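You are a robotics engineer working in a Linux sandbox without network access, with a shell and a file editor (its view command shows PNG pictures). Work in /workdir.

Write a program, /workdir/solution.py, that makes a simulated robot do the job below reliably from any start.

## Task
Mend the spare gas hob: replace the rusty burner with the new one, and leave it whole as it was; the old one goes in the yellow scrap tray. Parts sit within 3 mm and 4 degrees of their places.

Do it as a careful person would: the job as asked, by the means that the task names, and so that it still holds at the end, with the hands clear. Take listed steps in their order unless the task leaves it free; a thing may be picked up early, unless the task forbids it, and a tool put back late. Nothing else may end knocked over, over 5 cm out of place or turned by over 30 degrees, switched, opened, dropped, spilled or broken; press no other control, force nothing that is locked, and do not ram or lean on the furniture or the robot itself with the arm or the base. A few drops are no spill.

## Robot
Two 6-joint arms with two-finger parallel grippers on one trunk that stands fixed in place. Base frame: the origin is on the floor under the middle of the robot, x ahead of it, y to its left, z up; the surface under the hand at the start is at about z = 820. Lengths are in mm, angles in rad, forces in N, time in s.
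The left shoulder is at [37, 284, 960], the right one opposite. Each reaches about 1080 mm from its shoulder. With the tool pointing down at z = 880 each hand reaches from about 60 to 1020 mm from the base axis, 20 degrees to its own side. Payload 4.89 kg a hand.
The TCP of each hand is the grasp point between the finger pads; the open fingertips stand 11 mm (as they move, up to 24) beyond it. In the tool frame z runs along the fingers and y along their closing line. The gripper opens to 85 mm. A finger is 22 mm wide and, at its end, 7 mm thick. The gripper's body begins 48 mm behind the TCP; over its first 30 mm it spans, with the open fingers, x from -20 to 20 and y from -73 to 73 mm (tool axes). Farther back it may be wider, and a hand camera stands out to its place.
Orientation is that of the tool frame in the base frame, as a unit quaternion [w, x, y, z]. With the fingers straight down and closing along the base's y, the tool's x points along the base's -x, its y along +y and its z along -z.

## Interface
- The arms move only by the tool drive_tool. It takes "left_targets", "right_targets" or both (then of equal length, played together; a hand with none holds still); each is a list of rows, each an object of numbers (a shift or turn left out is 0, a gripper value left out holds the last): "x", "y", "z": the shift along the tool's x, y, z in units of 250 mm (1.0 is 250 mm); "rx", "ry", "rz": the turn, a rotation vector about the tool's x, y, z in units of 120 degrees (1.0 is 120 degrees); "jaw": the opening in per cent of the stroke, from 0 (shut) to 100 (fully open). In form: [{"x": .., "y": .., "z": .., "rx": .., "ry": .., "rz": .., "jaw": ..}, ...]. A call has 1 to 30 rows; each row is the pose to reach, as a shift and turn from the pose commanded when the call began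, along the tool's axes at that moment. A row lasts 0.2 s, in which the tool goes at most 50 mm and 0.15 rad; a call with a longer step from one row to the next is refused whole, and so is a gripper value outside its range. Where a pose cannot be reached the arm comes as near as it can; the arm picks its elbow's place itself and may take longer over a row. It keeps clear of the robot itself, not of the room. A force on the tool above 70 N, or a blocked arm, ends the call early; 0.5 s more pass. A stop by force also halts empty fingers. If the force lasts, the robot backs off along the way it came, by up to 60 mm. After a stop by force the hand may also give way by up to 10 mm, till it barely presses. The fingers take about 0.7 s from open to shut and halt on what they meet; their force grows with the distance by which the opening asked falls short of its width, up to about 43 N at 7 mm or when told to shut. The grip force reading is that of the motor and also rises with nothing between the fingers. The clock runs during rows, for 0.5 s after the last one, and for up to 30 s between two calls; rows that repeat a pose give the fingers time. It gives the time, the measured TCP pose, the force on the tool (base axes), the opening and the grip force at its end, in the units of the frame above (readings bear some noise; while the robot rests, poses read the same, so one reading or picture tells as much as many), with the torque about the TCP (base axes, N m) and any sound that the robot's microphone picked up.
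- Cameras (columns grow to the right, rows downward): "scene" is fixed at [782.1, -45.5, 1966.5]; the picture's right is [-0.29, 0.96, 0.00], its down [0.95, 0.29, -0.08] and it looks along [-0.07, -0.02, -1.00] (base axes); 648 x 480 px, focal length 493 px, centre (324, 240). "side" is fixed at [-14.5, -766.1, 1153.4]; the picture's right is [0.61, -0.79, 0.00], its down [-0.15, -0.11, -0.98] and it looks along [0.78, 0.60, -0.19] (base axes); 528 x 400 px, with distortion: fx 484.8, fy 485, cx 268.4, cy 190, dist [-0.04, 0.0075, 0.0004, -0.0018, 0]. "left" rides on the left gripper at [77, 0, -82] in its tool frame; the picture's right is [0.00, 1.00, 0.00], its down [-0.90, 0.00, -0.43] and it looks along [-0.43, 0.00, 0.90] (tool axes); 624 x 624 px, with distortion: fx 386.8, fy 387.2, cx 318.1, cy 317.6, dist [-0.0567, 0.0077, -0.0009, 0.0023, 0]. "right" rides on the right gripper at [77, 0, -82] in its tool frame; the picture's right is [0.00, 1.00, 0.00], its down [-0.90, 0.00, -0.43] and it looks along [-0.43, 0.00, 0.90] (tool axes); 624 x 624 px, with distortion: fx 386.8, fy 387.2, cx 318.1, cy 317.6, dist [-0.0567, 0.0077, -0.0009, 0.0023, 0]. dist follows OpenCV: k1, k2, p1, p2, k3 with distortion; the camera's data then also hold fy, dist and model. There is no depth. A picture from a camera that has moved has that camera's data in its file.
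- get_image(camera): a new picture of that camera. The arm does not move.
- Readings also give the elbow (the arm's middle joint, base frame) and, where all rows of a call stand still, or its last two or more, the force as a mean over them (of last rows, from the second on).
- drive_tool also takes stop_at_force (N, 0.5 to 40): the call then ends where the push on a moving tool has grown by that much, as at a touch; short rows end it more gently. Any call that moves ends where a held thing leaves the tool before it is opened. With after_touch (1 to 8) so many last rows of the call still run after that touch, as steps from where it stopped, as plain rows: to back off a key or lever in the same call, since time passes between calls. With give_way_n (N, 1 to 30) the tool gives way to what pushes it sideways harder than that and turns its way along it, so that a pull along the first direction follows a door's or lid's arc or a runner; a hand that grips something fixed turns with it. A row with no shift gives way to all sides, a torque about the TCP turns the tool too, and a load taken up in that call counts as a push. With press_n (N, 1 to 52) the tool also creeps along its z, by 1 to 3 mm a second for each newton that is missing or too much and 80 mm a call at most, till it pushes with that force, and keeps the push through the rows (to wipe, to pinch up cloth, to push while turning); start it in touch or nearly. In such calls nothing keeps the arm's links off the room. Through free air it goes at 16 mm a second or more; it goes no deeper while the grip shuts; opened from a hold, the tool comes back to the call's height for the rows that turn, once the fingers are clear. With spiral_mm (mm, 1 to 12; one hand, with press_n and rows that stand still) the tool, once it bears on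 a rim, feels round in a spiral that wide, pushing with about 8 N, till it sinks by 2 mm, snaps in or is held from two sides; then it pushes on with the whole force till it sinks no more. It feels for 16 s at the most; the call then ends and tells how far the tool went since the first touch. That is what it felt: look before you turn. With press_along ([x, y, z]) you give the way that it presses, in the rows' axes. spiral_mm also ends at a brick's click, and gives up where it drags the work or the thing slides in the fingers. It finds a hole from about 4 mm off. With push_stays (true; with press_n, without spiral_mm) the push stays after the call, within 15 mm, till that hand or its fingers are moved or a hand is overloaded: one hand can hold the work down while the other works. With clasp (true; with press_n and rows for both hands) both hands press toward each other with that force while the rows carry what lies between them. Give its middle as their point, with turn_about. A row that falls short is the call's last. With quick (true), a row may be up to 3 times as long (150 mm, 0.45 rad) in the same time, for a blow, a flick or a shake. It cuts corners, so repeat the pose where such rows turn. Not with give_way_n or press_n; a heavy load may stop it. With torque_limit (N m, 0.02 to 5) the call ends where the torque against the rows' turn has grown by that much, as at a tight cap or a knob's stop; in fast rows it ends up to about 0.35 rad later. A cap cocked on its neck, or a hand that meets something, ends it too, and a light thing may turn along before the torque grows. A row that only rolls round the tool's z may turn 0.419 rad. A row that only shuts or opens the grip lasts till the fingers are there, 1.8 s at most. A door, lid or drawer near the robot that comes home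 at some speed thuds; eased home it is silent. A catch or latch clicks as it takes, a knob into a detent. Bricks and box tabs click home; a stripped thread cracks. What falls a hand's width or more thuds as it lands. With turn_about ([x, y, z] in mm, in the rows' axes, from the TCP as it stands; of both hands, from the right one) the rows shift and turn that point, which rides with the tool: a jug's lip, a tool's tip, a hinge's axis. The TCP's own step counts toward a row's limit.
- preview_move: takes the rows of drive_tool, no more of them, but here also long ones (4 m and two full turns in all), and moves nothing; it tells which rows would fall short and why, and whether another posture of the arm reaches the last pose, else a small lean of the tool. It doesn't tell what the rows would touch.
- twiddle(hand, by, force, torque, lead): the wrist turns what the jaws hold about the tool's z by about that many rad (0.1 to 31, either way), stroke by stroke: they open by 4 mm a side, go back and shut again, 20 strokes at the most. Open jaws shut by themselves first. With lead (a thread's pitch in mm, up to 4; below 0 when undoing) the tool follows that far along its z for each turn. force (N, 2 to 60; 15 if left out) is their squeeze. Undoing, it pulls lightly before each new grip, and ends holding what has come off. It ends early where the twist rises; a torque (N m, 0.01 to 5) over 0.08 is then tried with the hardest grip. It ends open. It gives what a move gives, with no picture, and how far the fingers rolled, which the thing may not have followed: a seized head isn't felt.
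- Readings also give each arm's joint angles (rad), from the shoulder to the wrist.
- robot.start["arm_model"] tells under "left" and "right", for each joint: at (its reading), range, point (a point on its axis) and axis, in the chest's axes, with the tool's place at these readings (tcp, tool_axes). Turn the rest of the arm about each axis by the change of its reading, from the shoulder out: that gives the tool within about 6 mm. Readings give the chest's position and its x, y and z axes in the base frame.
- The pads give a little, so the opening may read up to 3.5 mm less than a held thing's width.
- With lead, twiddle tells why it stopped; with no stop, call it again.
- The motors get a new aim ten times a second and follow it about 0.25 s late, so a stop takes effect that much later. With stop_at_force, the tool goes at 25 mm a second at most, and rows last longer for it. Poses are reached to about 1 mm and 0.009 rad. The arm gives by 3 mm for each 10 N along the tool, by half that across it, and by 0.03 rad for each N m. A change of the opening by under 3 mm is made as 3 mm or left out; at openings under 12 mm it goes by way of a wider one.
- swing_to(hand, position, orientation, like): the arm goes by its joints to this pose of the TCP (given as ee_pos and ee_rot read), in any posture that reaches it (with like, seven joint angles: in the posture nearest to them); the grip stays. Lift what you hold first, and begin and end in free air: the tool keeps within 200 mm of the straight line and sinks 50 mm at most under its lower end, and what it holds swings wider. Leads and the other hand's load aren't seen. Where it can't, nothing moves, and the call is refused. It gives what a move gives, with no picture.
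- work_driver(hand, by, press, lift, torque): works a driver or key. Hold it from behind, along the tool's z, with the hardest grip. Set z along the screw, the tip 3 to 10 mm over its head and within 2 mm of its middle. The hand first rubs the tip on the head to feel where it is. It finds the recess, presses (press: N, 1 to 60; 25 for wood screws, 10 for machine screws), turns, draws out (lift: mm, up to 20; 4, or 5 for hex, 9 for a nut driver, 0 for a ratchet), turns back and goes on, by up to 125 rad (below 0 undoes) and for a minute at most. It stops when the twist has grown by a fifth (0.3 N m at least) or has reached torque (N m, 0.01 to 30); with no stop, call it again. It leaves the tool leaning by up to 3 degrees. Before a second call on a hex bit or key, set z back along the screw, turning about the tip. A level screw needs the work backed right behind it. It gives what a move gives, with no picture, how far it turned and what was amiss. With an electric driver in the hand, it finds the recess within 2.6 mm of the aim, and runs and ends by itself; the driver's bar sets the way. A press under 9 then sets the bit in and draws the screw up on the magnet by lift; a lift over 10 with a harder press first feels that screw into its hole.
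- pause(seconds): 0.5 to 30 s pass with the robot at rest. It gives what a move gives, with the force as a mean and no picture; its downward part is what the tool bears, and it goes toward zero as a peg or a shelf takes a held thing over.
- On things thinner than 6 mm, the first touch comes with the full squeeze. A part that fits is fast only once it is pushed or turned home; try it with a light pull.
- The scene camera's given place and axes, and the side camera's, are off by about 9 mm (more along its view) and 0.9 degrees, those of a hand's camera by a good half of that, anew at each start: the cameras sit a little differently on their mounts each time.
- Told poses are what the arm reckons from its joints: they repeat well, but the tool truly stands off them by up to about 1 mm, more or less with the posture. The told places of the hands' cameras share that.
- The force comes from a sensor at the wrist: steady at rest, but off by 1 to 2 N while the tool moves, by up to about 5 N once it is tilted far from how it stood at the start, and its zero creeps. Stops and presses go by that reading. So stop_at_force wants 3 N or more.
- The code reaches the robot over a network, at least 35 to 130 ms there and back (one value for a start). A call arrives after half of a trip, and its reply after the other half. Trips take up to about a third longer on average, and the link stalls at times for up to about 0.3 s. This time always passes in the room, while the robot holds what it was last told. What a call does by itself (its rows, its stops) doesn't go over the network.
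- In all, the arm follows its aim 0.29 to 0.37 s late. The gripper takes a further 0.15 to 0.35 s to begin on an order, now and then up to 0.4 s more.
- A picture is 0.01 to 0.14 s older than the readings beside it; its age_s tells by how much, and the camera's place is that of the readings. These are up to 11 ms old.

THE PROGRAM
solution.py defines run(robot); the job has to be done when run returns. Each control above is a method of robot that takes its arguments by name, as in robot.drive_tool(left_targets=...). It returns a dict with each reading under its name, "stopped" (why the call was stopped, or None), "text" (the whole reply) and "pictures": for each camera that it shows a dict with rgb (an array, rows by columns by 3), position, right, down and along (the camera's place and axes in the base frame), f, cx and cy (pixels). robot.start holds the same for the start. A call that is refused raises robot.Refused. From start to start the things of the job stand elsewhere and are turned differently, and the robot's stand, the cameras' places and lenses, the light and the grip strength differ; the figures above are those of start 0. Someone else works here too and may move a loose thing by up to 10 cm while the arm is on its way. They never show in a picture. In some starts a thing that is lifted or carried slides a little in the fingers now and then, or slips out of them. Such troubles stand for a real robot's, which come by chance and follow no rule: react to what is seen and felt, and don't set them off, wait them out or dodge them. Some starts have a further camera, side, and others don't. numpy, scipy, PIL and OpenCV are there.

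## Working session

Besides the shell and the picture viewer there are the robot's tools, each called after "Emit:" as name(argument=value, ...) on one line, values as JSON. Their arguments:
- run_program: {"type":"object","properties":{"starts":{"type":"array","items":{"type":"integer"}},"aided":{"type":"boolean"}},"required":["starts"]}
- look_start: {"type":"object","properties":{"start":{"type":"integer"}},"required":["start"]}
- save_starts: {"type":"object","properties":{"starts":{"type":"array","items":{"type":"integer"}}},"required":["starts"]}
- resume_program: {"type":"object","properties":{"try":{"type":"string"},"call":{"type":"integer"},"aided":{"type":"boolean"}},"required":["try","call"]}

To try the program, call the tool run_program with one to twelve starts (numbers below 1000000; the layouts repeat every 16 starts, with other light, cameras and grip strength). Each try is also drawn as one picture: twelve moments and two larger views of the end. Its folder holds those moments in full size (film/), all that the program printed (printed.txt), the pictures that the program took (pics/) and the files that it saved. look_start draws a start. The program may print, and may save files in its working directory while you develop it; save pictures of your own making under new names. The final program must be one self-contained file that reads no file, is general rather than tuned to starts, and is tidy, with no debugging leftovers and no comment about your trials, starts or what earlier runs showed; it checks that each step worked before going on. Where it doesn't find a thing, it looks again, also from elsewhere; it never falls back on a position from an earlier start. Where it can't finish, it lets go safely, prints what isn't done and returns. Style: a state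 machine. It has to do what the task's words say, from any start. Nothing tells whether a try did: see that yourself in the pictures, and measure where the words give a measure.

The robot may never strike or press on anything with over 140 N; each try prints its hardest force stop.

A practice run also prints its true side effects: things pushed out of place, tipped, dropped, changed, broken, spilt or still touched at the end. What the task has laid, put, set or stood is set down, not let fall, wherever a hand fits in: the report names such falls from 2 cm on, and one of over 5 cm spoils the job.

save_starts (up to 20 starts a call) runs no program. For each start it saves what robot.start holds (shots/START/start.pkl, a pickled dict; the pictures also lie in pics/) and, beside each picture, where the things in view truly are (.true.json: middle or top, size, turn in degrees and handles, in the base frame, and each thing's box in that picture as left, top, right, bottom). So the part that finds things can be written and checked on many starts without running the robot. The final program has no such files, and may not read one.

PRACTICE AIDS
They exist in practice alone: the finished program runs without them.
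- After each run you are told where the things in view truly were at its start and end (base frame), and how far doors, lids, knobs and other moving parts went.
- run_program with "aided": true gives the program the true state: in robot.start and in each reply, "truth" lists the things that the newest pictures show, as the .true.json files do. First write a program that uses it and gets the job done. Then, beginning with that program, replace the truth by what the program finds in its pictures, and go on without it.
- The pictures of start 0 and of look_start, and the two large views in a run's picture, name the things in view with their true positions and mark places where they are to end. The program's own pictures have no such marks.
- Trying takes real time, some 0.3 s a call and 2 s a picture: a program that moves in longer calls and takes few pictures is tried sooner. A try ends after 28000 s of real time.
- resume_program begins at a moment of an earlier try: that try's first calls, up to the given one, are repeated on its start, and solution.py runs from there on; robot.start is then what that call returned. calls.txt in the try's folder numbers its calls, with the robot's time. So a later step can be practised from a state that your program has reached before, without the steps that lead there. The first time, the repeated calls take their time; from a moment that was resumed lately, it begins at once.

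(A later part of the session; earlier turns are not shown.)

View /tmp/sc0.png

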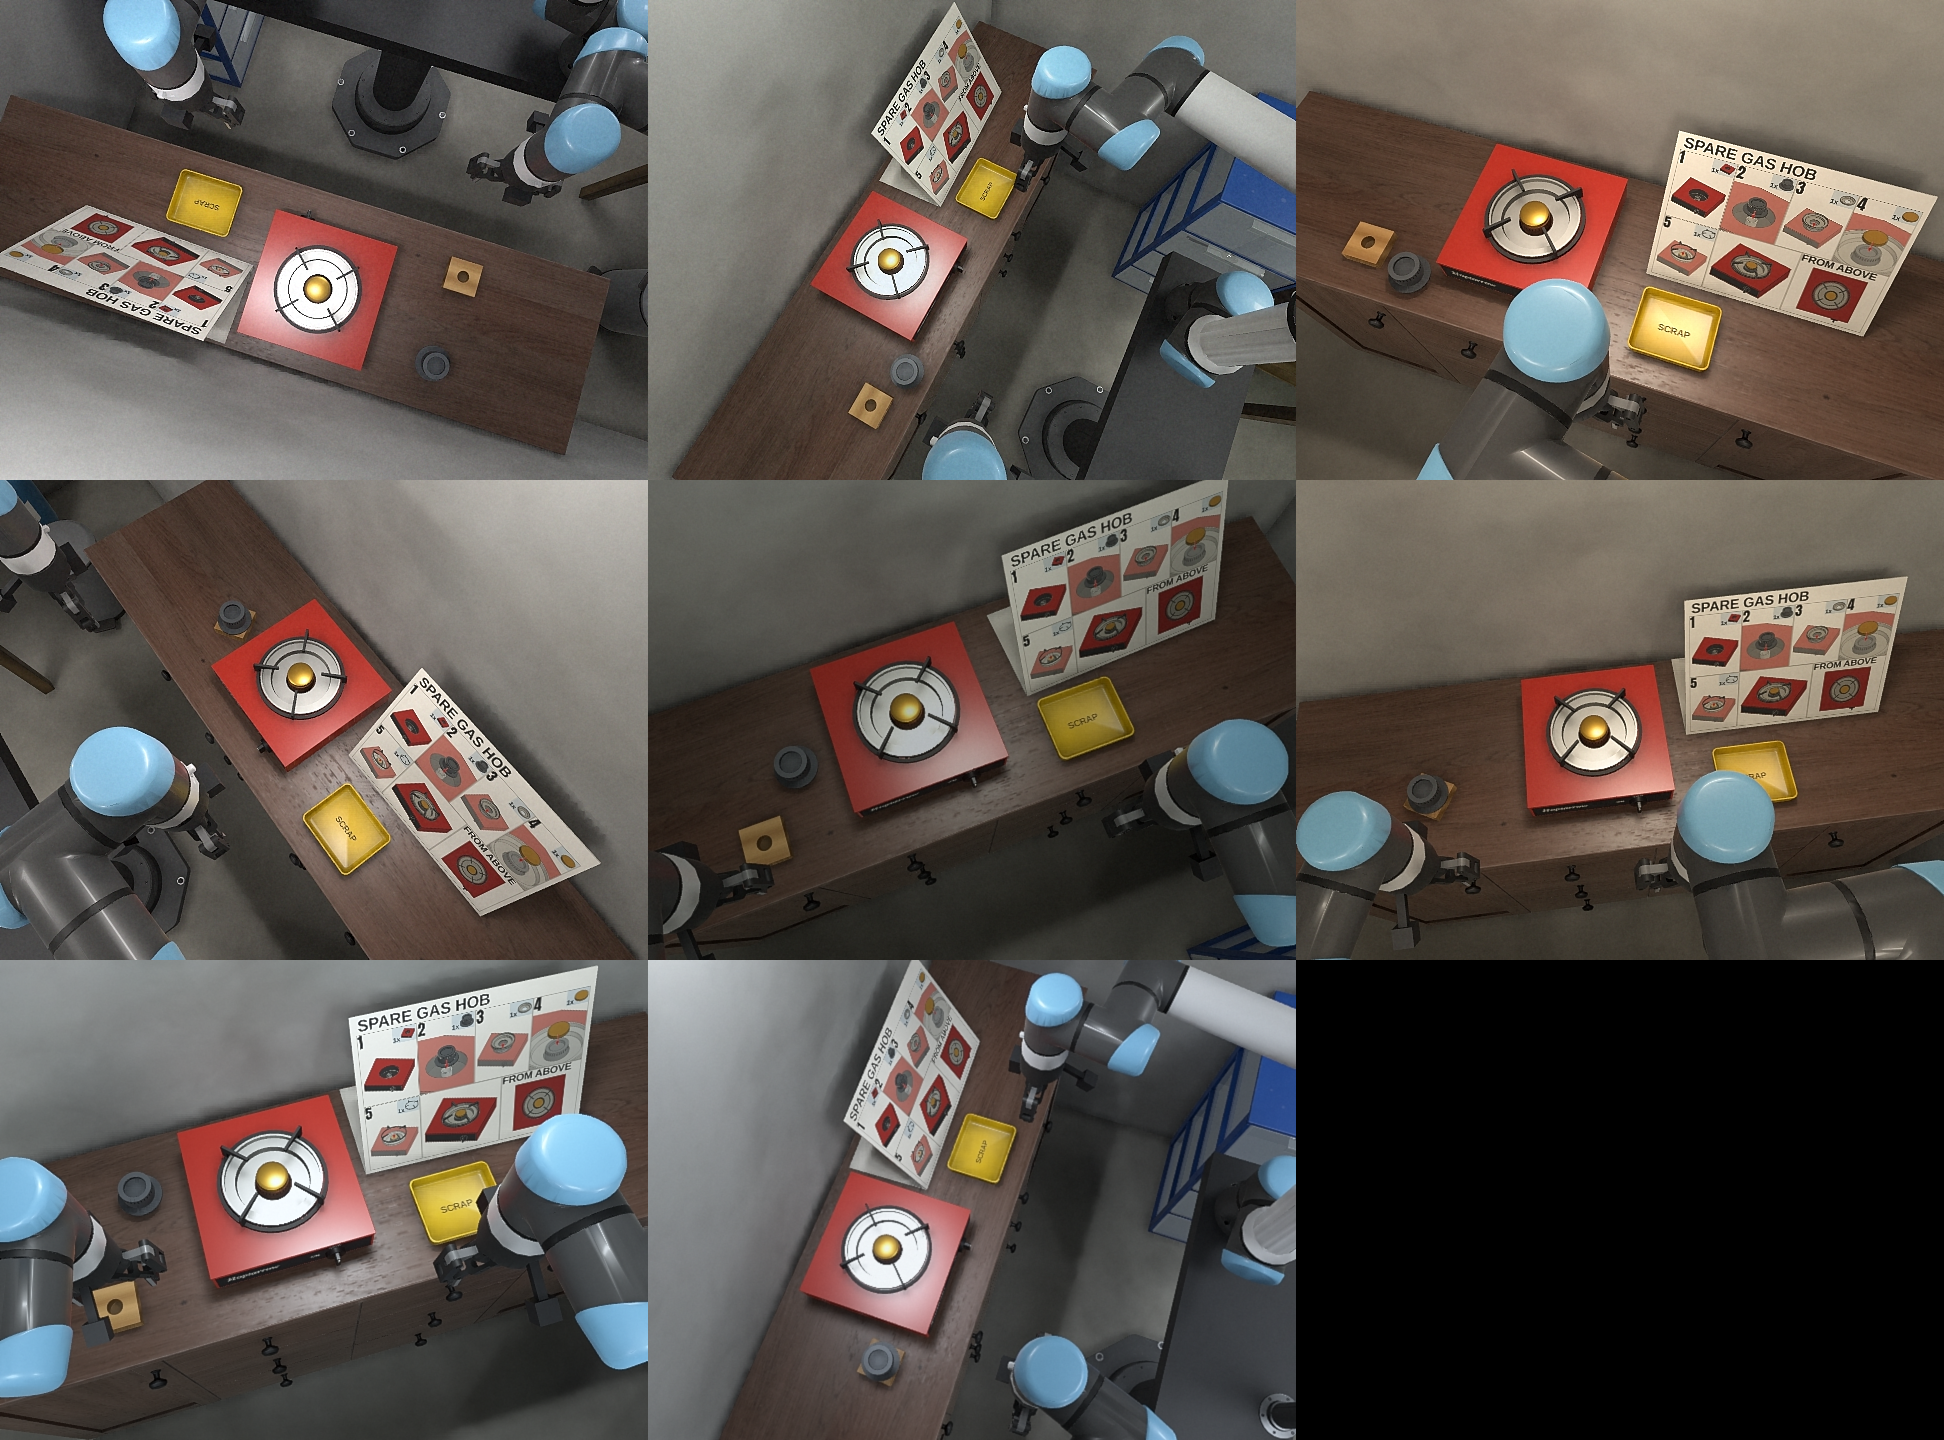

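View /tmp/sc1.png

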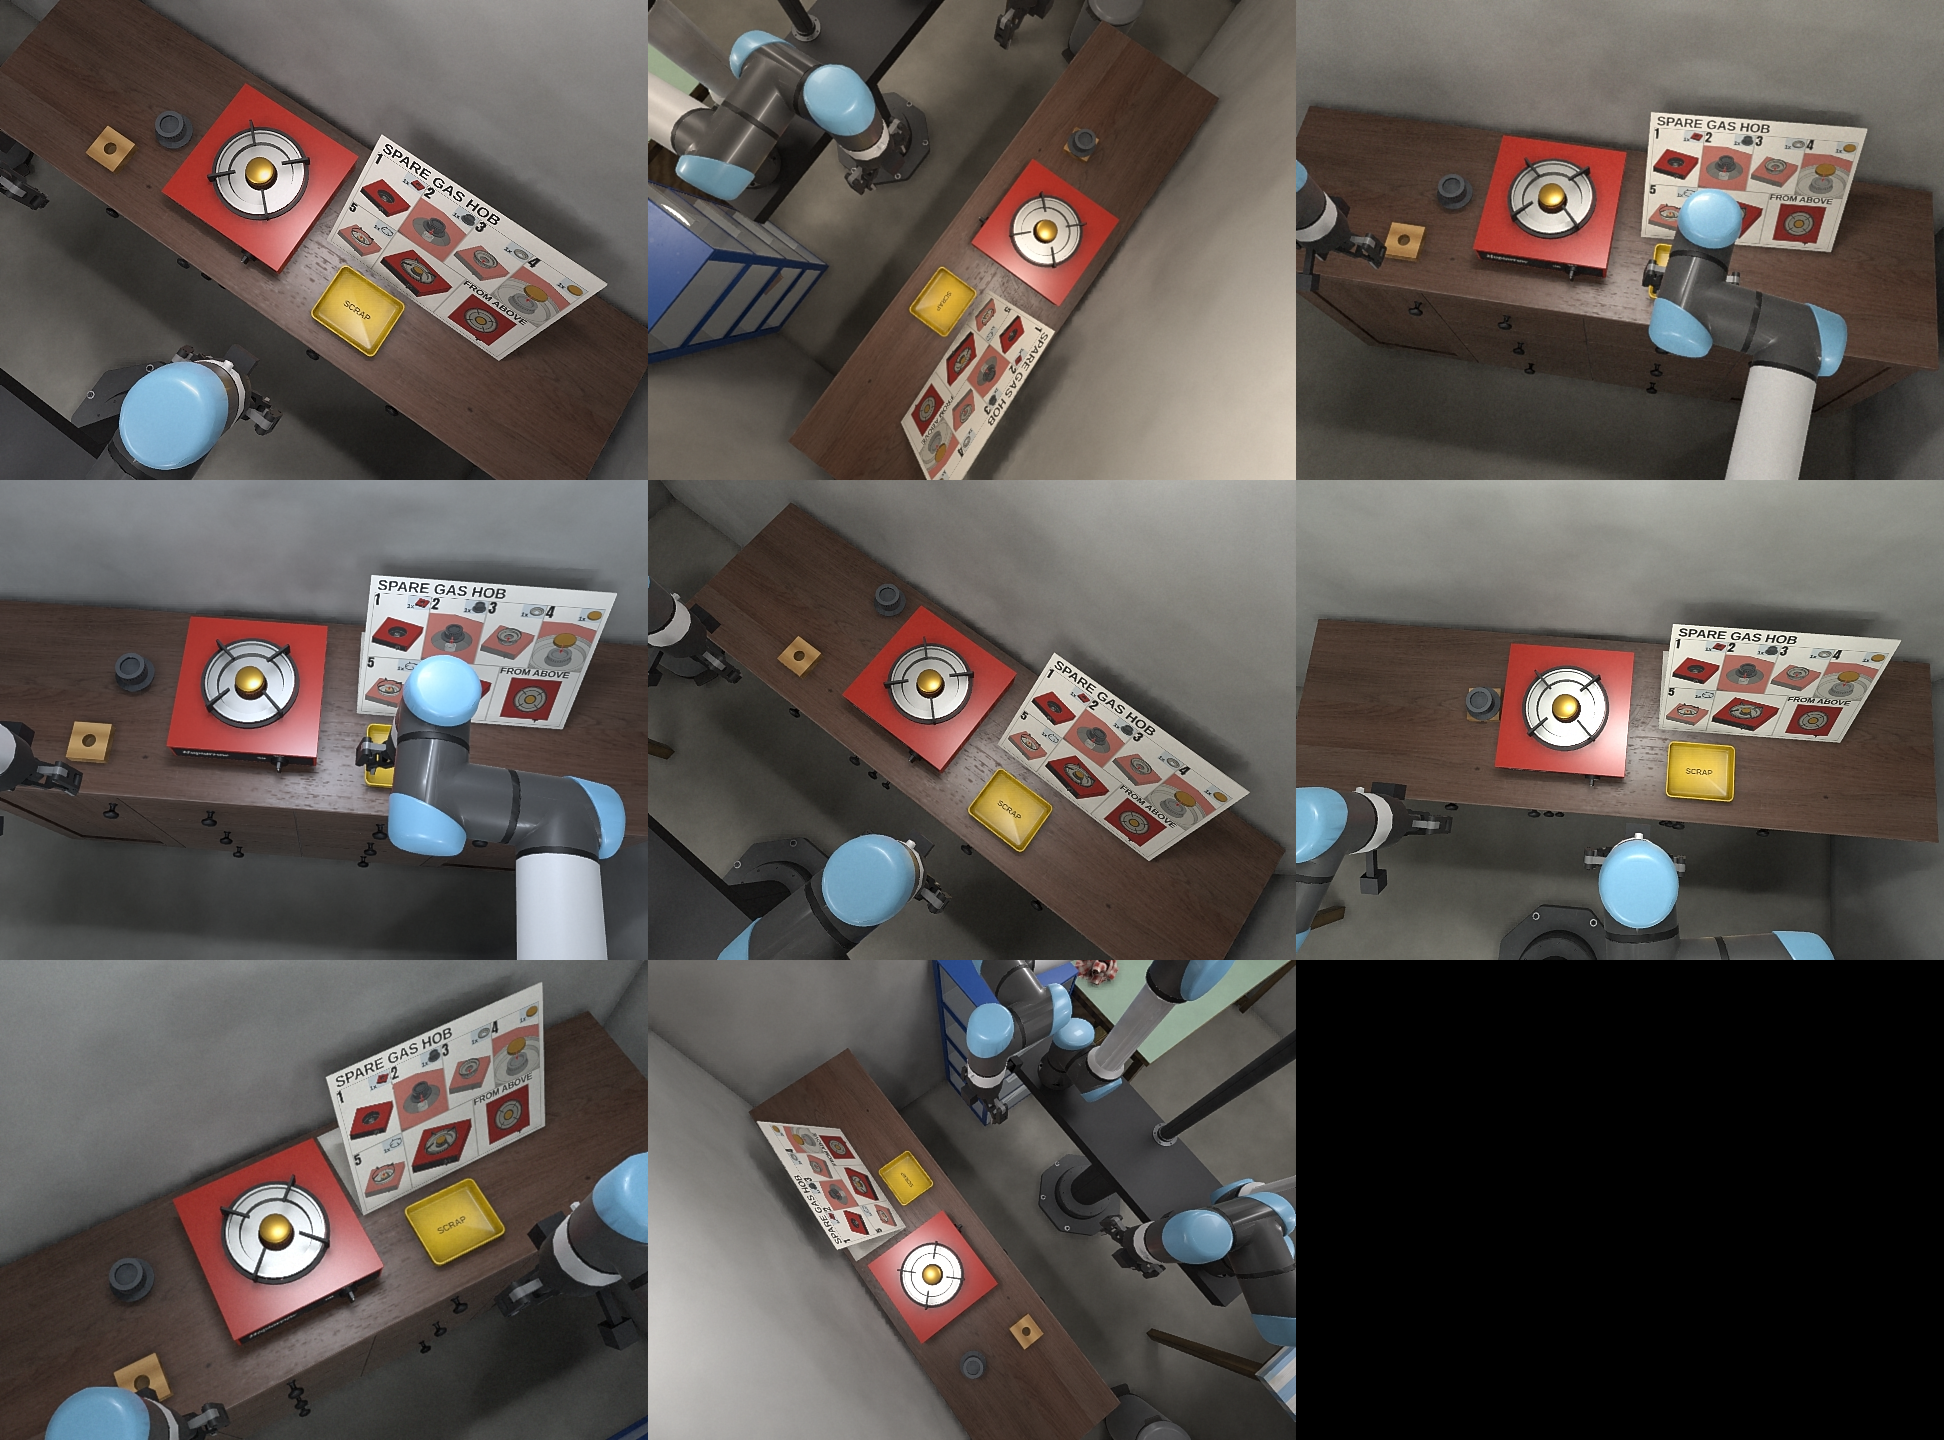

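```bash
mkdir -p /workdir/dev; cd /workdir; cat > dev/base.py <<'EOF'
import math, time
import numpy as np
import cv2
from scipy.spatial.transform import Rotation as Rot

DOWN = np.array([[-1.0, 0, 0], [0, 1, 0], [0, 0, -1]])
def rz(a): return Rot.from_rotvec([0, 0, a]).as_matrix()
def ry(a): return Rot.from_rotvec([0, a, 0]).as_matrix()
def rx(a): return Rot.from_rotvec([a, 0, 0]).as_matrix()
def quat_mat(q): return Rot.from_quat([q[1], q[2], q[3], q[0]]).as_matrix()
def mat_quat(R):
    q = Rot.from_matrix(R).as_quat(); return [float(q[3]), float(q[0]), float(q[1]), float(q[2])]
def down(yaw=0.0, pitch=0.0):
    return rz(math.radians(yaw)) @ ry(math.radians(pitch)) @ DOWN

class Arm:
    def __init__(s, robot, side):
        s.r, s.side = robot, side
        s.take(robot.start); s.sync()
    def take(s, o):
        s.o = o
        s.pos = np.array(o[s.side + '_ee_pos'], float); s.rot = quat_mat(o[s.side + '_ee_rot'])
        s.force = np.array(o[s.side + '_force'], float); s.width = o[s.side + '_grip_width']
        s.moment = np.array(o[s.side + '_moment'], float)
    def sync(s): s.cp, s.cr = s.pos.copy(), s.rot.copy()
    def rows(s, p, R, step, turn, jaw):
        d = s.cr.T @ (p - s.cp); w = Rot.from_matrix(s.cr.T @ R).as_rotvec()
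        n = max(1, math.ceil(np.linalg.norm(d) / step), math.ceil(np.linalg.norm(w) / turn))
        return d, w, n
    def go(s, p=None, R=None, step=40, turn=0.14, jaw=None, hold=0, **kw):
        p = s.cp if p is None else np.array(p, float); R = s.cr if R is None else R
        while True:
            d, w, n = s.rows(p, R, step, turn, jaw)
            m = min(n, 30 - hold); rows = []
            for i in list(range(1, m + 1)) + [m] * hold:
                a = d * i / n / 250; b = w * i / n / math.radians(120)
                row = dict(x=a[0], y=a[1], z=a[2], rx=b[0], ry=b[1], rz=b[2])
                if jaw is not None: row['jaw'] = min(100, max(0, jaw / 0.85))
                rows.append({k: float(v) for k, v in row.items()})
            o = s.r.drive_tool(**{s.side + '_targets': rows}, **kw); s.take(o)
            if o['stopped'] or kw.get('press_n') or kw.get('give_way_n'):
                s.sync(); return o
            s.cp = s.cp + s.cr @ d * m / n; s.cr = s.cr @ Rot.from_rotvec(w * m / n).as_matrix()
            if m == n: return o
    def rel(s, d, **kw): return s.go(s.cp + np.array(d, float), **kw)
    def pic(s): return s.r.get_image(camera=s.side)['pictures'][s.side]
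    def show(s, tag=''):
        print(tag, s.side, 'pos', s.pos.round(1), 'cmd', s.cp.round(1), 'F', s.force, 'M', s.moment, 'w', s.width, 'gf', s.o[s.side+'_gripper_force'], 'stop', s.o['stopped'], 't', s.o['clock'])
EOF
cat dev/base.py > solution.py; cat >> solution.py <<'EOF'

def run(robot):
    L, R = Arm(robot, 'left'), Arm(robot, 'right')
    print(robot.start.get('truth'))
    # leaflet
    o = R.go([690, -330, 1060], down(0, -35)); R.show(); print(o['text']); print(o['pictures'].keys()); R.pic()
    R.go([690, -520, 1060]); R.show(); R.pic()
    R.go([640, -424, 1060], down(0, -35)); R.show(); R.pic()
    R.go([560, -424, 1150], down(0, 0)); R.show()
    # hob
    L.go([780, -50, 1060], down(0, 0)); L.show(); L.pic()
    L.go([801, -50, 1000], down(0, 0)); L.show(); L.pic()
    L.go([830, -50, 1020], down(0, 25)); L.show(); L.pic()
    L.go([690, -50, 980], down(0, -35)); L.show(); L.pic()
    L.go([720, 248, 1050], down(0, -30)); L.show()
    L.go([790, 248, 900], down(0, -45)); L.show(); L.pic()
    L.go([810, 248, 870], down(0, -60)); L.show(); L.pic()
    L.go([790, 248, 1000], down(0, -45)); L.show()
    L.go([885, 248, 940], down(0, 0)); L.show(); L.pic()
    L.go([885, 248, 1100], down(0, 0)); L.show(); L.pic()
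EOF
```

```text
(no output)
```

Emit:
run_program(starts=[0], aided=true)

```text
start 0: the program ran to its end; ended at 25 s after 25 calls; force stops 0; side effects: none; picture: runs/002_start0/film.png
truly, at the start (base frame, mm): new burner middle [885.0, 248.0, 848.0], turned 116.0 degrees; drip bowl middle [801.0, -50.0, 895.0], turned -90.0 degrees; flame cap middle [801.0, -50.0, 911.0], turned -90.0 degrees; pan support middle [801.0, -50.0, 915.0], turned -90.0 degrees; rusty burner middle [801.0, -50.0, 880.0], turned -90.0 degrees; yellow scrap tray top [691.0, -360.0, 824.0], turned -90.0 degrees; wooden block middle [676.0, 260.0, 832.0], turned -90.0 degrees; scrap tray middle [691.0, -360.0, 835.0], turned -90.0 degrees; spare hob knob middle [652.0, -120.0, 860.0], turned to 0.0 degrees (shut 0.0, open 90.0); gas hob leaflet middle [882.0, -424.0, 953.0], turned -92.0 degrees
truly, at the end (base frame, mm): new burner middle [885.0, 248.0, 848.0], turned 116.0 degrees; drip bowl middle [801.0, -50.0, 895.0], turned -90.0 degrees; flame cap middle [801.0, -50.0, 911.0], turned -90.0 degrees; pan support middle [801.0, -50.0, 915.0], turned -90.0 degrees; rusty burner middle [801.0, -50.0, 880.0], turned -90.0 degrees; yellow scrap tray top [691.0, -360.0, 824.0], turned -90.0 degrees; wooden block middle [699.0, 260.0, 832.0], turned -90.0 degrees; scrap tray middle [691.0, -360.0, 835.0], turned -90.0 degrees; spare gas hob middle [801.0, -50.0, 857.0], turned -90.0 degrees; gas hob leaflet middle [882.0, -424.0, 953.0], turned -92.0 degrees; spare hob knob middle [652.0, -120.0, 860.0], turned to 0.0 degrees (shut 0.0, open 90.0)
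truly, parts that move: spare hob knob turns from 0 (shut) to 90 (open) degrees: 0 at the start, 0 to 0 on the way, 0 at the end; top right dish cupboard drawer slides from 0 (shut) to 308 (open) mm: 0 at the start, 0 to 0 on the way, 0 at the end; top left dish cupboard drawer slides from 0 (shut) to 308 (open) mm: 0 at the start, 0 to 0 on the way, 0 at the end
.8, 1112.7]
left_ee_rot: [0.0, 0.002, 1.0, 0.0]
left_force: [-0.2, -0.2, -0.3]
left_moment: [0.02, -0.04, 0.0]
left_grip_width: 85.1
left_gripper_force: 0.1
left_joint angles: [0.168, -0.003, 0.0, 1.651, 1.648, 1.571, 0.164]
left_elbow: [56.8, 412.9, 1384.9]
right_ee_pos: [690.0, -330.0, 1060.4]
right_ee_rot: [0.299, 0.0, 0.954, -0.001]
right_force: [-0.3, -0.2, -0.4]
right_moment: [0.01, -0.07, 0.04]
right_grip_width: 85.1
right_gripper_force: 0.0
right_joint angles: [-0.089, 0.12, 0.0, 1.927, 2.653, 1.522, -0.075]
right_elbow: [111.9, -418.0, 1381.8]
right joints allow a turn about the tool's z of: [3.142, -2.967]
chest position: [0.2, 0.1, 960.0]
chest axes: [[1.0, 0.0, -0.0001], [0.0, 1.0, 0.0], [0.0001, 0.0, 1.0]]
dict_keys([])
 right pos [ 690.5 -520.  1060.5] cmd [ 690. -520. 1060.] F [-0.6  0.  -0.7] M [-0.01 -0.1   0.  ] w 85.1 gf 0.2 stop None t 3.6
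 right pos [ 640.2 -424.2 1060.5] cmd [ 640. -424. 1060.] F [-0.1 -0.6 -0.6] M [ 0.07 -0.06  0.07] w 85.1 gf 0.1 stop None t 5.0
 right pos [ 559.7 -423.6 1150.2] cmd [ 560. -424. 1150.] F [ 0.2 -0.1 -0.3] M [ 0.03  0.03 -0.02] w 85.1 gf 0.1 stop None t 6.8
 left pos [ 774.9  -45.3 1059.8] cmd [ 780.  -50. 1060.] F [-0.1 -0.4  0.1] M [0.05 0.   0.02] w 85.1 gf 0.1 stop None t 9.6
 left pos [796.  -45.1 999.8] cmd [ 801.  -50. 1000.] F [0.1 0.2 0.1] M [-0.04  0.    0.04] w 85.1 gf 0.1 stop None t 11.1
 left pos [ 797.5  -44.6 1000.7] cmd [ 830.  -50. 1020.] F [ 0.   0.1 -0.1] M [-0.03  0.    0.03] w 85.1 gf 0.0 stop None t 12.0
 left pos [685.1 -44.4 910.3] cmd [690. -50. 980.] F [ 4.7 -0.5  1.2] M [ 0.18  0.04 -0.08] w 85.1 gf 0.2 stop None t 14.6
 left pos [683.9 253.2 983.7] cmd [ 720.  248. 1050.] F [ 2.3 -0.9 -1.8] M [0.16 0.01 0.11] w 85.1 gf 0.0 stop None t 16.9
 left pos [803.9 253.9 884.4] cmd [790. 248. 900.] F [-0.5  1.  26.9] M [-0.09  3.43 -0.01] w 85.1 gf 0.1 stop None t 18.7
 left pos [815.5 254.3 896. ] cmd [815.5 254.3 896. ] F [ 2.3 -0.5 -1.4] M [ 0.1  -0.11  0.05] w 85.1 gf 0.1 stop stopped in row 2 (left hand): the arm was blocked (forearm on something outside); the commanded pose is now the measured one t 19.8
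 left pos [ 784.7  247.2 1002.4] cmd [ 790.  248. 1000.] F [ 2.6 -0.6 -1.5] M [0.12 0.13 0.05] w 85.1 gf 0.1 stop None t 21.2
 left pos [882.6 247.2 946.2] cmd [885. 248. 940.] F [-0.1 -0.1  0. ] M [ 0.02 -0.01  0.02] w 85.1 gf 0.1 stop None t 23.2
 left pos [ 876.8  246.7 1106.2] cmd [ 885.  248. 1100.] F [-0.4 -0.1 -0.3] M [ 0.02 -0.04  0.01] w 85.1 gf 0.1 stop None t 24.8
```

```bash
cd /workdir; ls runs/002_start0 runs/002_start0/pics; cat runs/002_start0/calls.txt | cut -c1-200; head -c 3000 runs/002_start0/printed.txt
```

```text
runs/002_start0:
calls.txt
film
film.png
pics
printed.txt
solution.py

runs/002_start0/pics:
000_left.json
000_left.png
000_right.json
000_right.png
000_scene.json
000_scene.png
000_side.json
000_side.png
002_right.json
002_right.png
004_right.json
004_right.png
007_right.json
007_right.png
010_left.json
010_left.png
013_left.json
013_left.png
015_left.json
015_left.png
017_left.json
017_left.png
021_left.json
021_left.png
023_left.json
023_left.png
027_left.json
027_left.png
029_left.json
029_left.png
1 1.9 s drive_tool
2 1.9 s get_image
3 3.6 s drive_tool
4 3.7 s get_image
5 5.0 s drive_tool
6 5.1 s get_image
7 6.8 s drive_tool
8 9.6 s drive_tool
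9 9.6 s get_image
10 11.1 s drive_tool
11 11.1 s get_image
12 12.0 s drive_tool
13 12.1 s get_image
14 14.6 s drive_tool
15 14.6 s get_image
16 16.9 s drive_tool
17 18.7 s drive_tool
18 18.7 s get_image
19 19.8 s drive_tool
20 19.9 s get_image
21 21.2 s drive_tool
22 23.2 s drive_tool
23 23.3 s get_image
24 24.8 s drive_tool
25 24.9 s get_image
[{'name': 'new burner', 'centre': [885.0, 248.0, 848.0], 'size': [80.0, 80.0, 57.0], 'yaw': 116.0, 'tilt': 0, 'foot_top_z': [820.0, 877.0]}, {'name': 'drip bowl', 'centre': [801.0, -50.0, 895.0], 'size': [172.0, 172.0, 25.0], 'yaw': -90.0, 'tilt': 0, 'foot_top_z': [883.0, 908.0]}, {'name': 'flame cap', 'centre': [801.0, -50.0, 911.0], 'size': [54.0, 54.0, 16.0], 'yaw': -90.0, 'tilt': 0, 'foot_top_z': [903.0, 920.0]}, {'name': 'pan support', 'centre': [801.0, -50.0, 915.0], 'size': [192.0, 192.0, 41.0], 'yaw': -90.0, 'tilt': 0, 'foot_top_z': [895.0, 936.0]}, {'name': 'rusty burner', 'centre': [801.0, -50.0, 880.0], 'size': [80.0, 80.0, 57.0], 'yaw': -90.0, 'tilt': 0, 'foot_top_z': [852.0, 909.0]}, {'name': 'yellow scrap tray', 'top': [691.0, -360.0, 824.0], 'size': [136.0, 110.0], 'yaw': -90.0}, {'name': 'wooden block', 'centre': [676.0, 260.0, 832.0], 'size': [75.0, 75.0, 24.0], 'yaw': -90.0, 'tilt': 0, 'foot_top_z': [820.0, 844.0]}, {'name': 'scrap tray', 'centre': [691.0, -360.0, 835.0], 'size': [150.0, 125.0, 30.0], 'yaw': -90.0, 'tilt': 0, 'foot_top_z': [820.0, 850.0]}, {'name': 'spare hob knob', 'centre': [652.0, -120.0, 860.0], 'moves': 'turns', 'axis': [-1.0, 0.0, 0.0], 'pivot': [660.0, -120.0, 860.0], 'now': 0.0, 'shut_open': [0.0, 90.0]}, {'name': 'gas hob leaflet', 'centre': [882.0, -424.0, 953.0], 'size': [420.0, 193.0, 265.0], 'yaw': -92.0, 'tilt': 0, 'foot_top_z': [820.0, 1085.0]}]
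 right pos [ 690.  -330.  1060.4] cmd [ 690. -330. 1060.] F [-0.3 -0.2 -0.4] M [ 0.01 -0.07  0.04] w 85.1 gf 0.0 stop None t 1.9
clock: 1.9
left_ee_pos: [520.5, 206.8, 1112.7]
left_ee_rot: [0.0, 0.002, 1.0, 0.0]
left_force: [-0.2, -0.2, -0.3]
left_moment: [0.02, -0.04, 0.0]
left_grip_width: 85.1
left_gripper_force: 0.1
left_joint angles: [0.168, -0.003, 0.0, 1.651, 1.648, 1.571, 0.164]
left_elbow: [56.8, 412.9, 1384.9]
right_ee_pos: [690.0, -330.0, 1060.4]
right_ee_rot: [0.299, 0.0, 0.954, -0.001]
right_force: [-0.3, -0.2, -0.4]
right_moment: [0.01, -0.07, 0.04]
right_grip_width: 85.1
right_gripper_force: 0.0
right_joint angles: [-0.089, 0.12, 0.0, 1.927, 2.653, 1.522, -0.075]
right_elbow: [111.9, -418.0, 1381.8]
right joints allow a turn about the tool's z of: [3.142, -2.967]
chest position: [0.2, 0.1, 960.0]
chest axes: [[1.0, 0.0, -0.0001], [0.0, 1.0, 0.0], [0.0001, 0.0, 1.0]]
dict_keys([])
 right pos [ 690.5 -520.  1060.5] cmd [ 690. -520. 1060.] F [-0.6  0.  -0.7] M [-0.01 -0.1   0.  ] w 85.1 gf 0.2 stop None t 3.6
 right pos [ 640.2 -424.2 1060.5] cmd [ 640. -424. 1060.] F [-0.1 -0.6 -0.6] M [ 0.07 -0.06  0.07] w 85.1 gf 0.1 stop None t 5.0
 right pos [ 559.7 -423.6 1150.2] cmd [ 560. -424. 1150.] F [ 0.2 -0.1 -0.3] M [ 0.03  0.03 -0.02] w 85.1 gf 0.1 stop None t 6.8
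 left pos [ 774.9  -45.3 1059.8] cmd [ 780.  -50. 1060.] F [-0.1 -0.4  0.1] M [0.05 0.   0.02] w 85.1 gf 0.1 stop None t 9.6
 left pos [796.  -45.1 999.8] cmd [ 801.  -50. 1000.] F [0.1 0.2 0.1] M [-0.04  0.    0.04] w 85.1 gf 0.1 stop None t 11.1
 left pos [ 797.5  -44.6 1000.7] cmd [ 8
```

View /workdir/runs/002_start0/film.png

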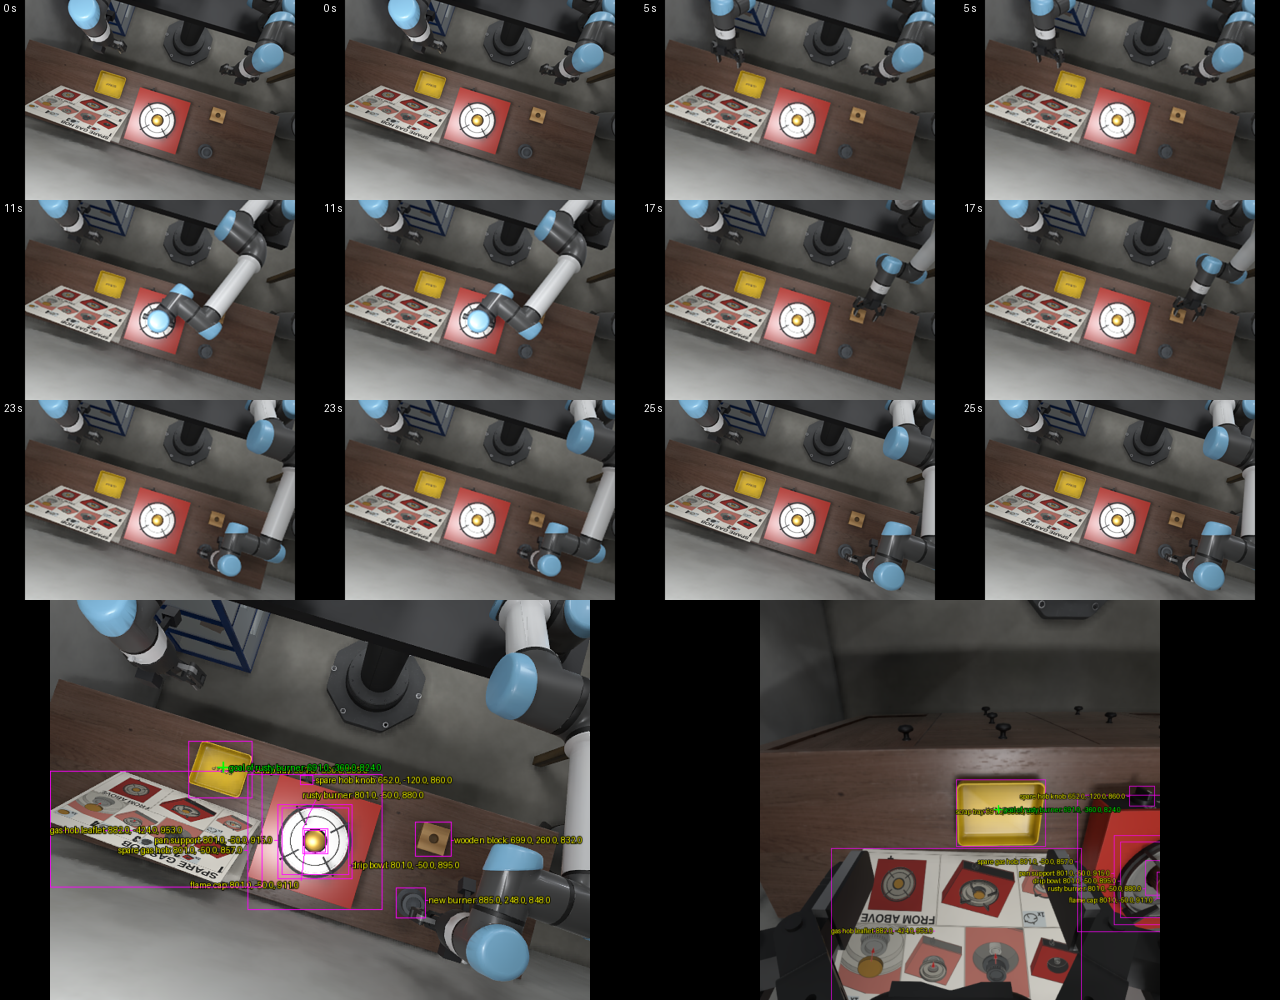

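```bash
cd /workdir; cat > dev/mont.py <<'EOF'
import sys
from PIL import Image, ImageDraw
def mont(files, out, cols=3, size=624, rot=0):
    n=len(files); rows=(n+cols-1)//cols
    W=Image.new('RGB',(size*min(cols,n),size*rows))
    for i,f in enumerate(files):
        im=Image.open(f).convert('RGB')
        if rot: im=im.rotate(rot)
        k=size/max(im.size); im=im.resize((int(im.size[0]*k),int(im.size[1]*k)),Image.LANCZOS)
        ImageDraw.Draw(im).text((4,4),'/'.join(f.split('/')[-3::2]),fill=(0,255,0))
        W.paste(im,((i%cols)*size,(i//cols)*size))
    W.save(out)
if __name__=='__main__':
    mont(sys.argv[5:],sys.argv[1],int(sys.argv[2]),int(sys.argv[3]),int(sys.argv[4]))
EOF
P=runs/002_start0/pics; python3 dev/mont.py /tmp/a.png 2 900 180 $P/002_right.png $P/004_right.png;  python3 dev/mont.py /tmp/b.png 2 900 180 $P/013_left.png $P/017_left.png $P/021_left.png $P/027_left.png
```

```text
(no output)
```

View /tmp/a.png

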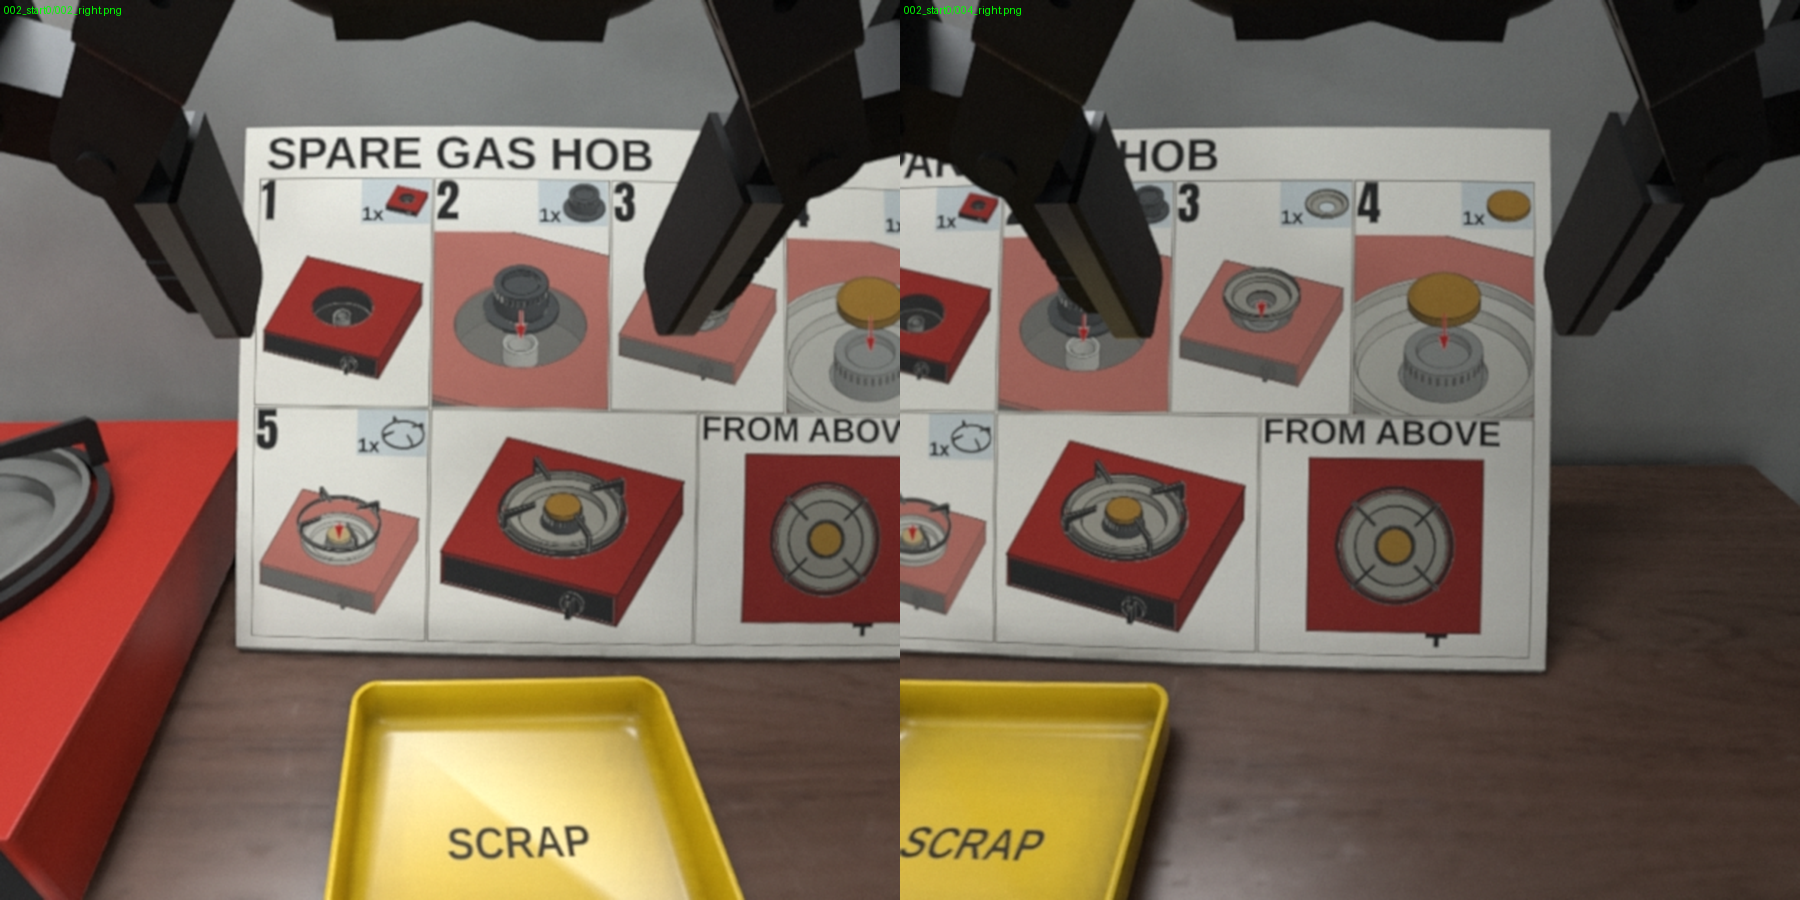

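View /tmp/b.png

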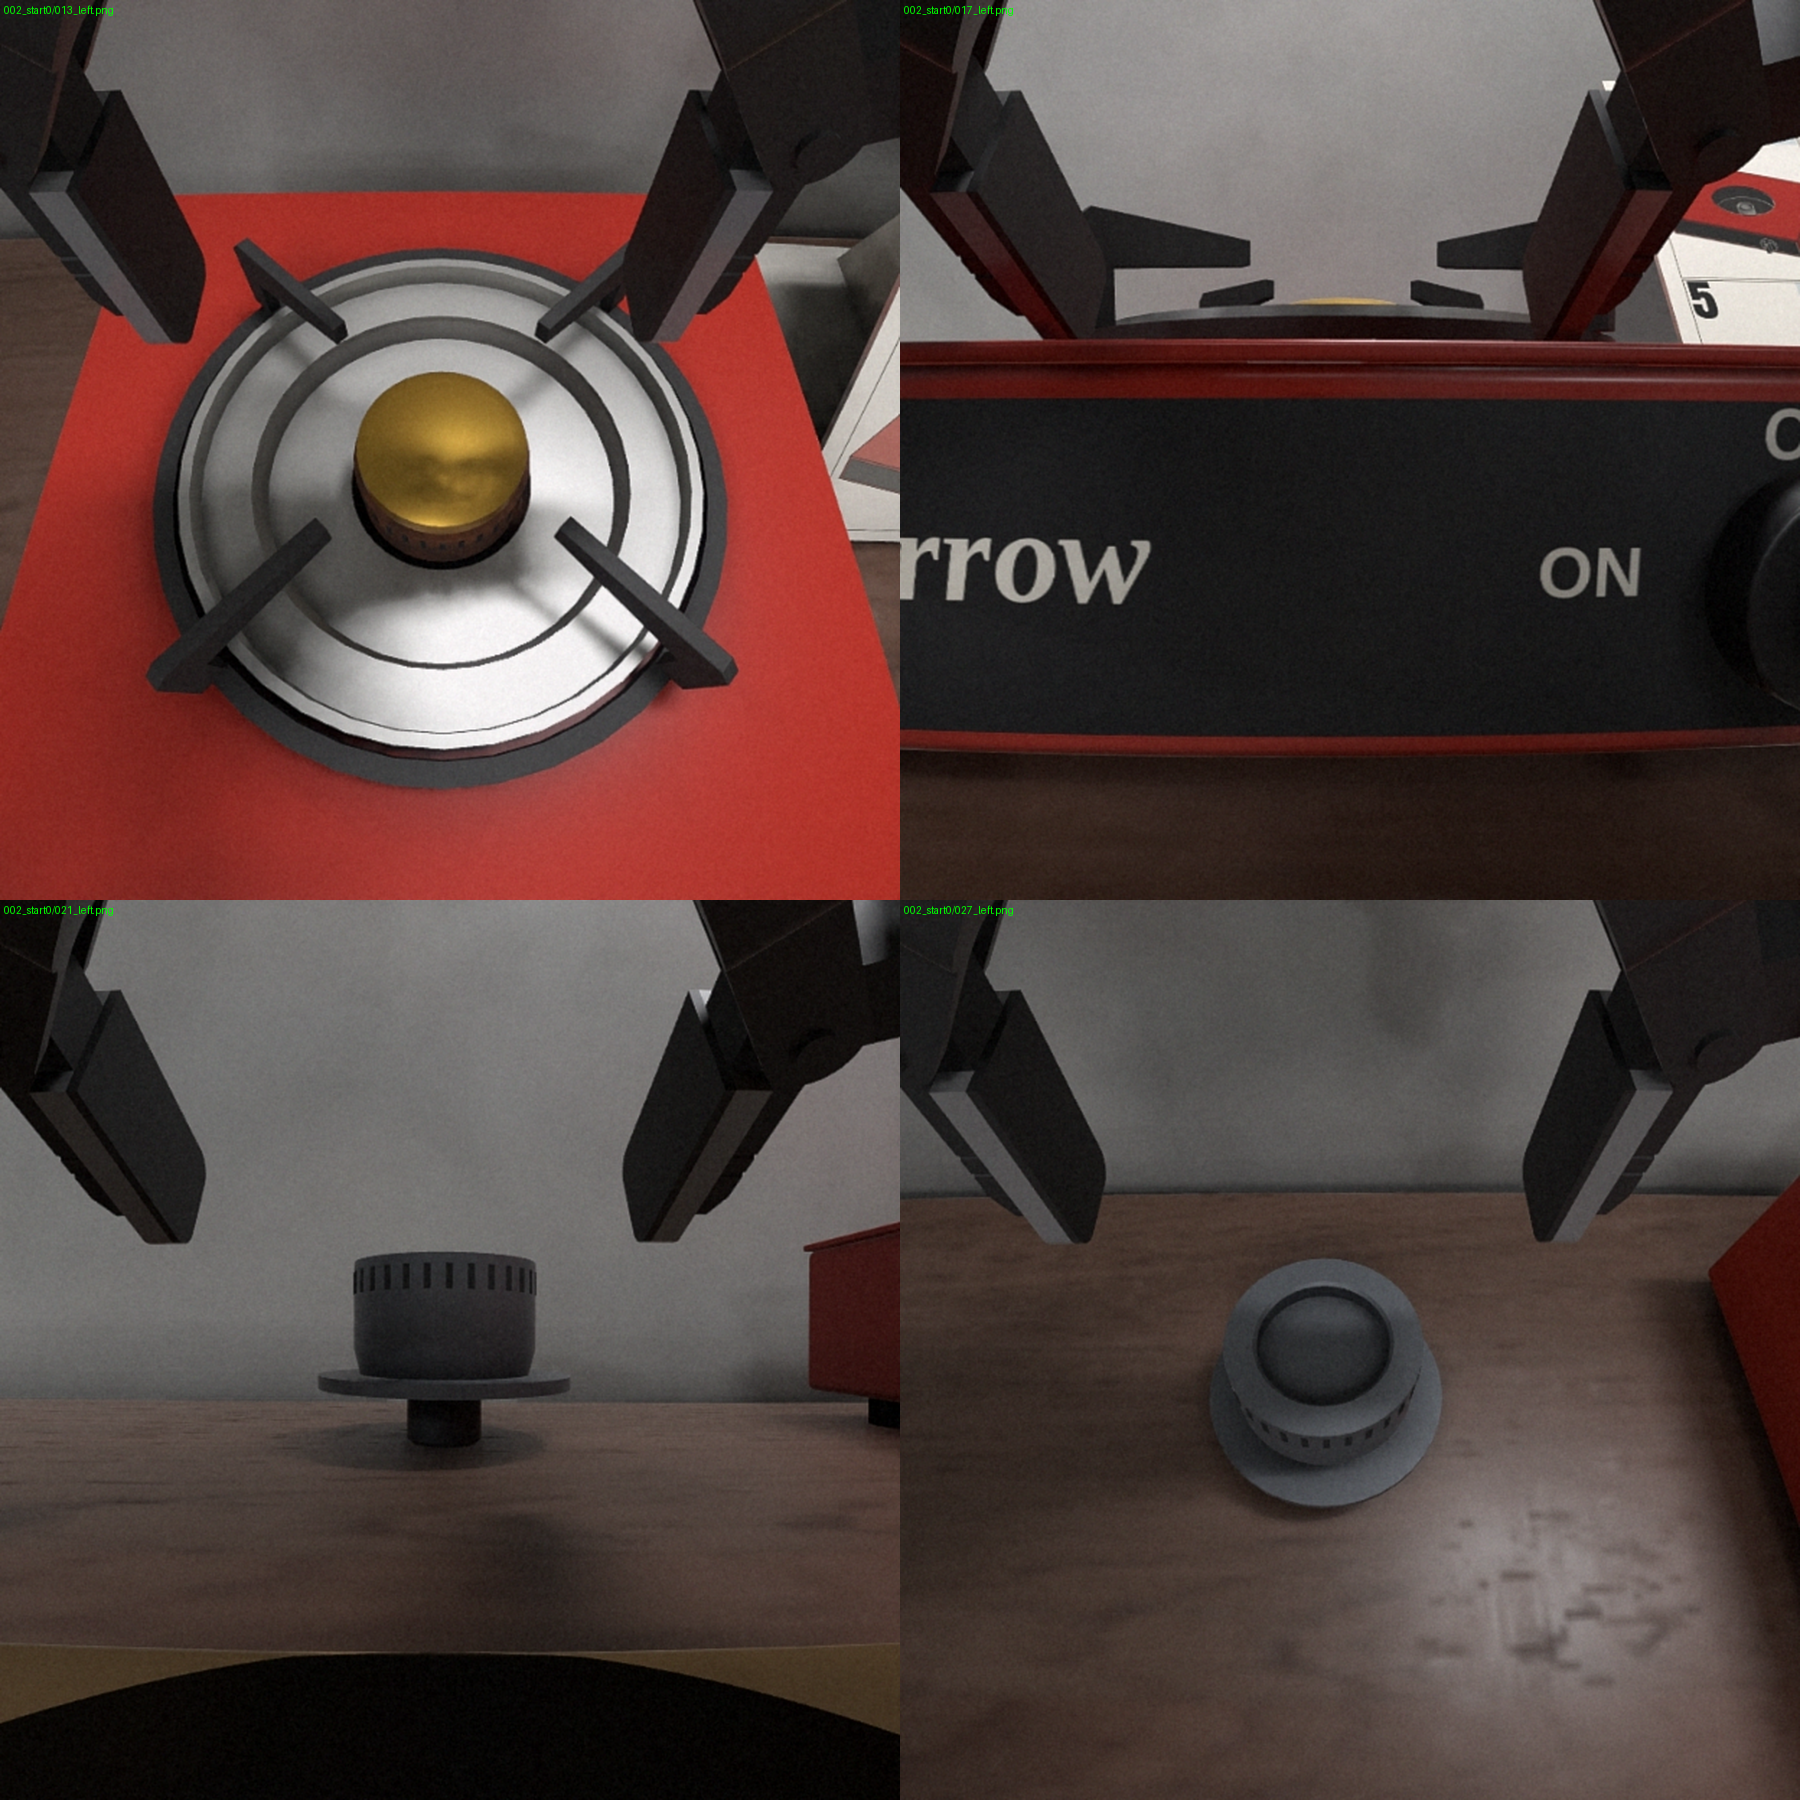

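```bash
cd /workdir; cat > dev/cam.py <<'EOF'
import numpy as np, cv2, json, pickle
from PIL import Image
def load(path):
    c=json.load(open(path.replace('.png','.json')))
    c={k:(np.array(v,float) if isinstance(v,list) else v) for k,v in c.items()}
    c['rgb']=np.array(Image.open(path).convert('RGB')); return c
def project(c,P):
    P=np.asarray(P,float); d=P-c['position']
    z=d@c['along']; x=d@c['right']/z; y=d@c['down']/z
    if c.get('dist') is not None:
        k1,k2,p1,p2,k3=c['dist']; r2=x*x+y*y; k=1+k1*r2+k2*r2*r2+k3*r2**3
        x,y=x*k+2*p1*x*y+p2*(r2+2*x*x), y*k+p1*(r2+2*y*y)+2*p2*x*y
    return np.stack([c['cx']+c['f']*x,c['cy']+c.get('fy',c['f'])*y],-1)
def ortho(c,x0,x1,y0,y1,z,s):
    X,Y=np.meshgrid(np.arange(x1,x0,-s),np.arange(y1,y0,-s),indexing='ij')
    uv=project(c,np.stack([X,Y,np.full_like(X,z,dtype=float)],-1)).astype(np.float32)
    return cv2.remap(c['rgb'],uv[...,0],uv[...,1],cv2.INTER_CUBIC)
EOF
cd dev; python3 -c "
from cam import *
ims=[]
for s in [0,1,9,13,15,7]:
    c=load(f'../shots/{s}/pics/000_scene.png')
    t={o['name']:o for o in json.load(open(f'../shots/{s}/pics/000_scene.true.json'))['things']}
    hx,hy,_=t['drip bowl']['centre']
    im=ortho(c,hx-300,hx+300,hy-950,hy+950,820,2.0).copy()
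    for k in range(-300,301,100):
        cv2.line(im,(0,(300-k)//2),(950,(300-k)//2),(0,255,0),1); cv2.putText(im,str(k),(0,(300-k)//2+12),0,0.4,(255,255,0))
    for k in range(-900,901,100):
        cv2.line(im,((950-k)//2,0),((950-k)//2,300),(0,160,0),1); cv2.putText(im,str(k),((950-k)//2,295),0,0.35,(255,255,0))
    ims.append(im)
Image.fromarray(np.hstack([np.vstack(ims[:3]),np.vstack(ims[3:])])).save('/tmp/a.png')
"
```

```text
(no output)
```

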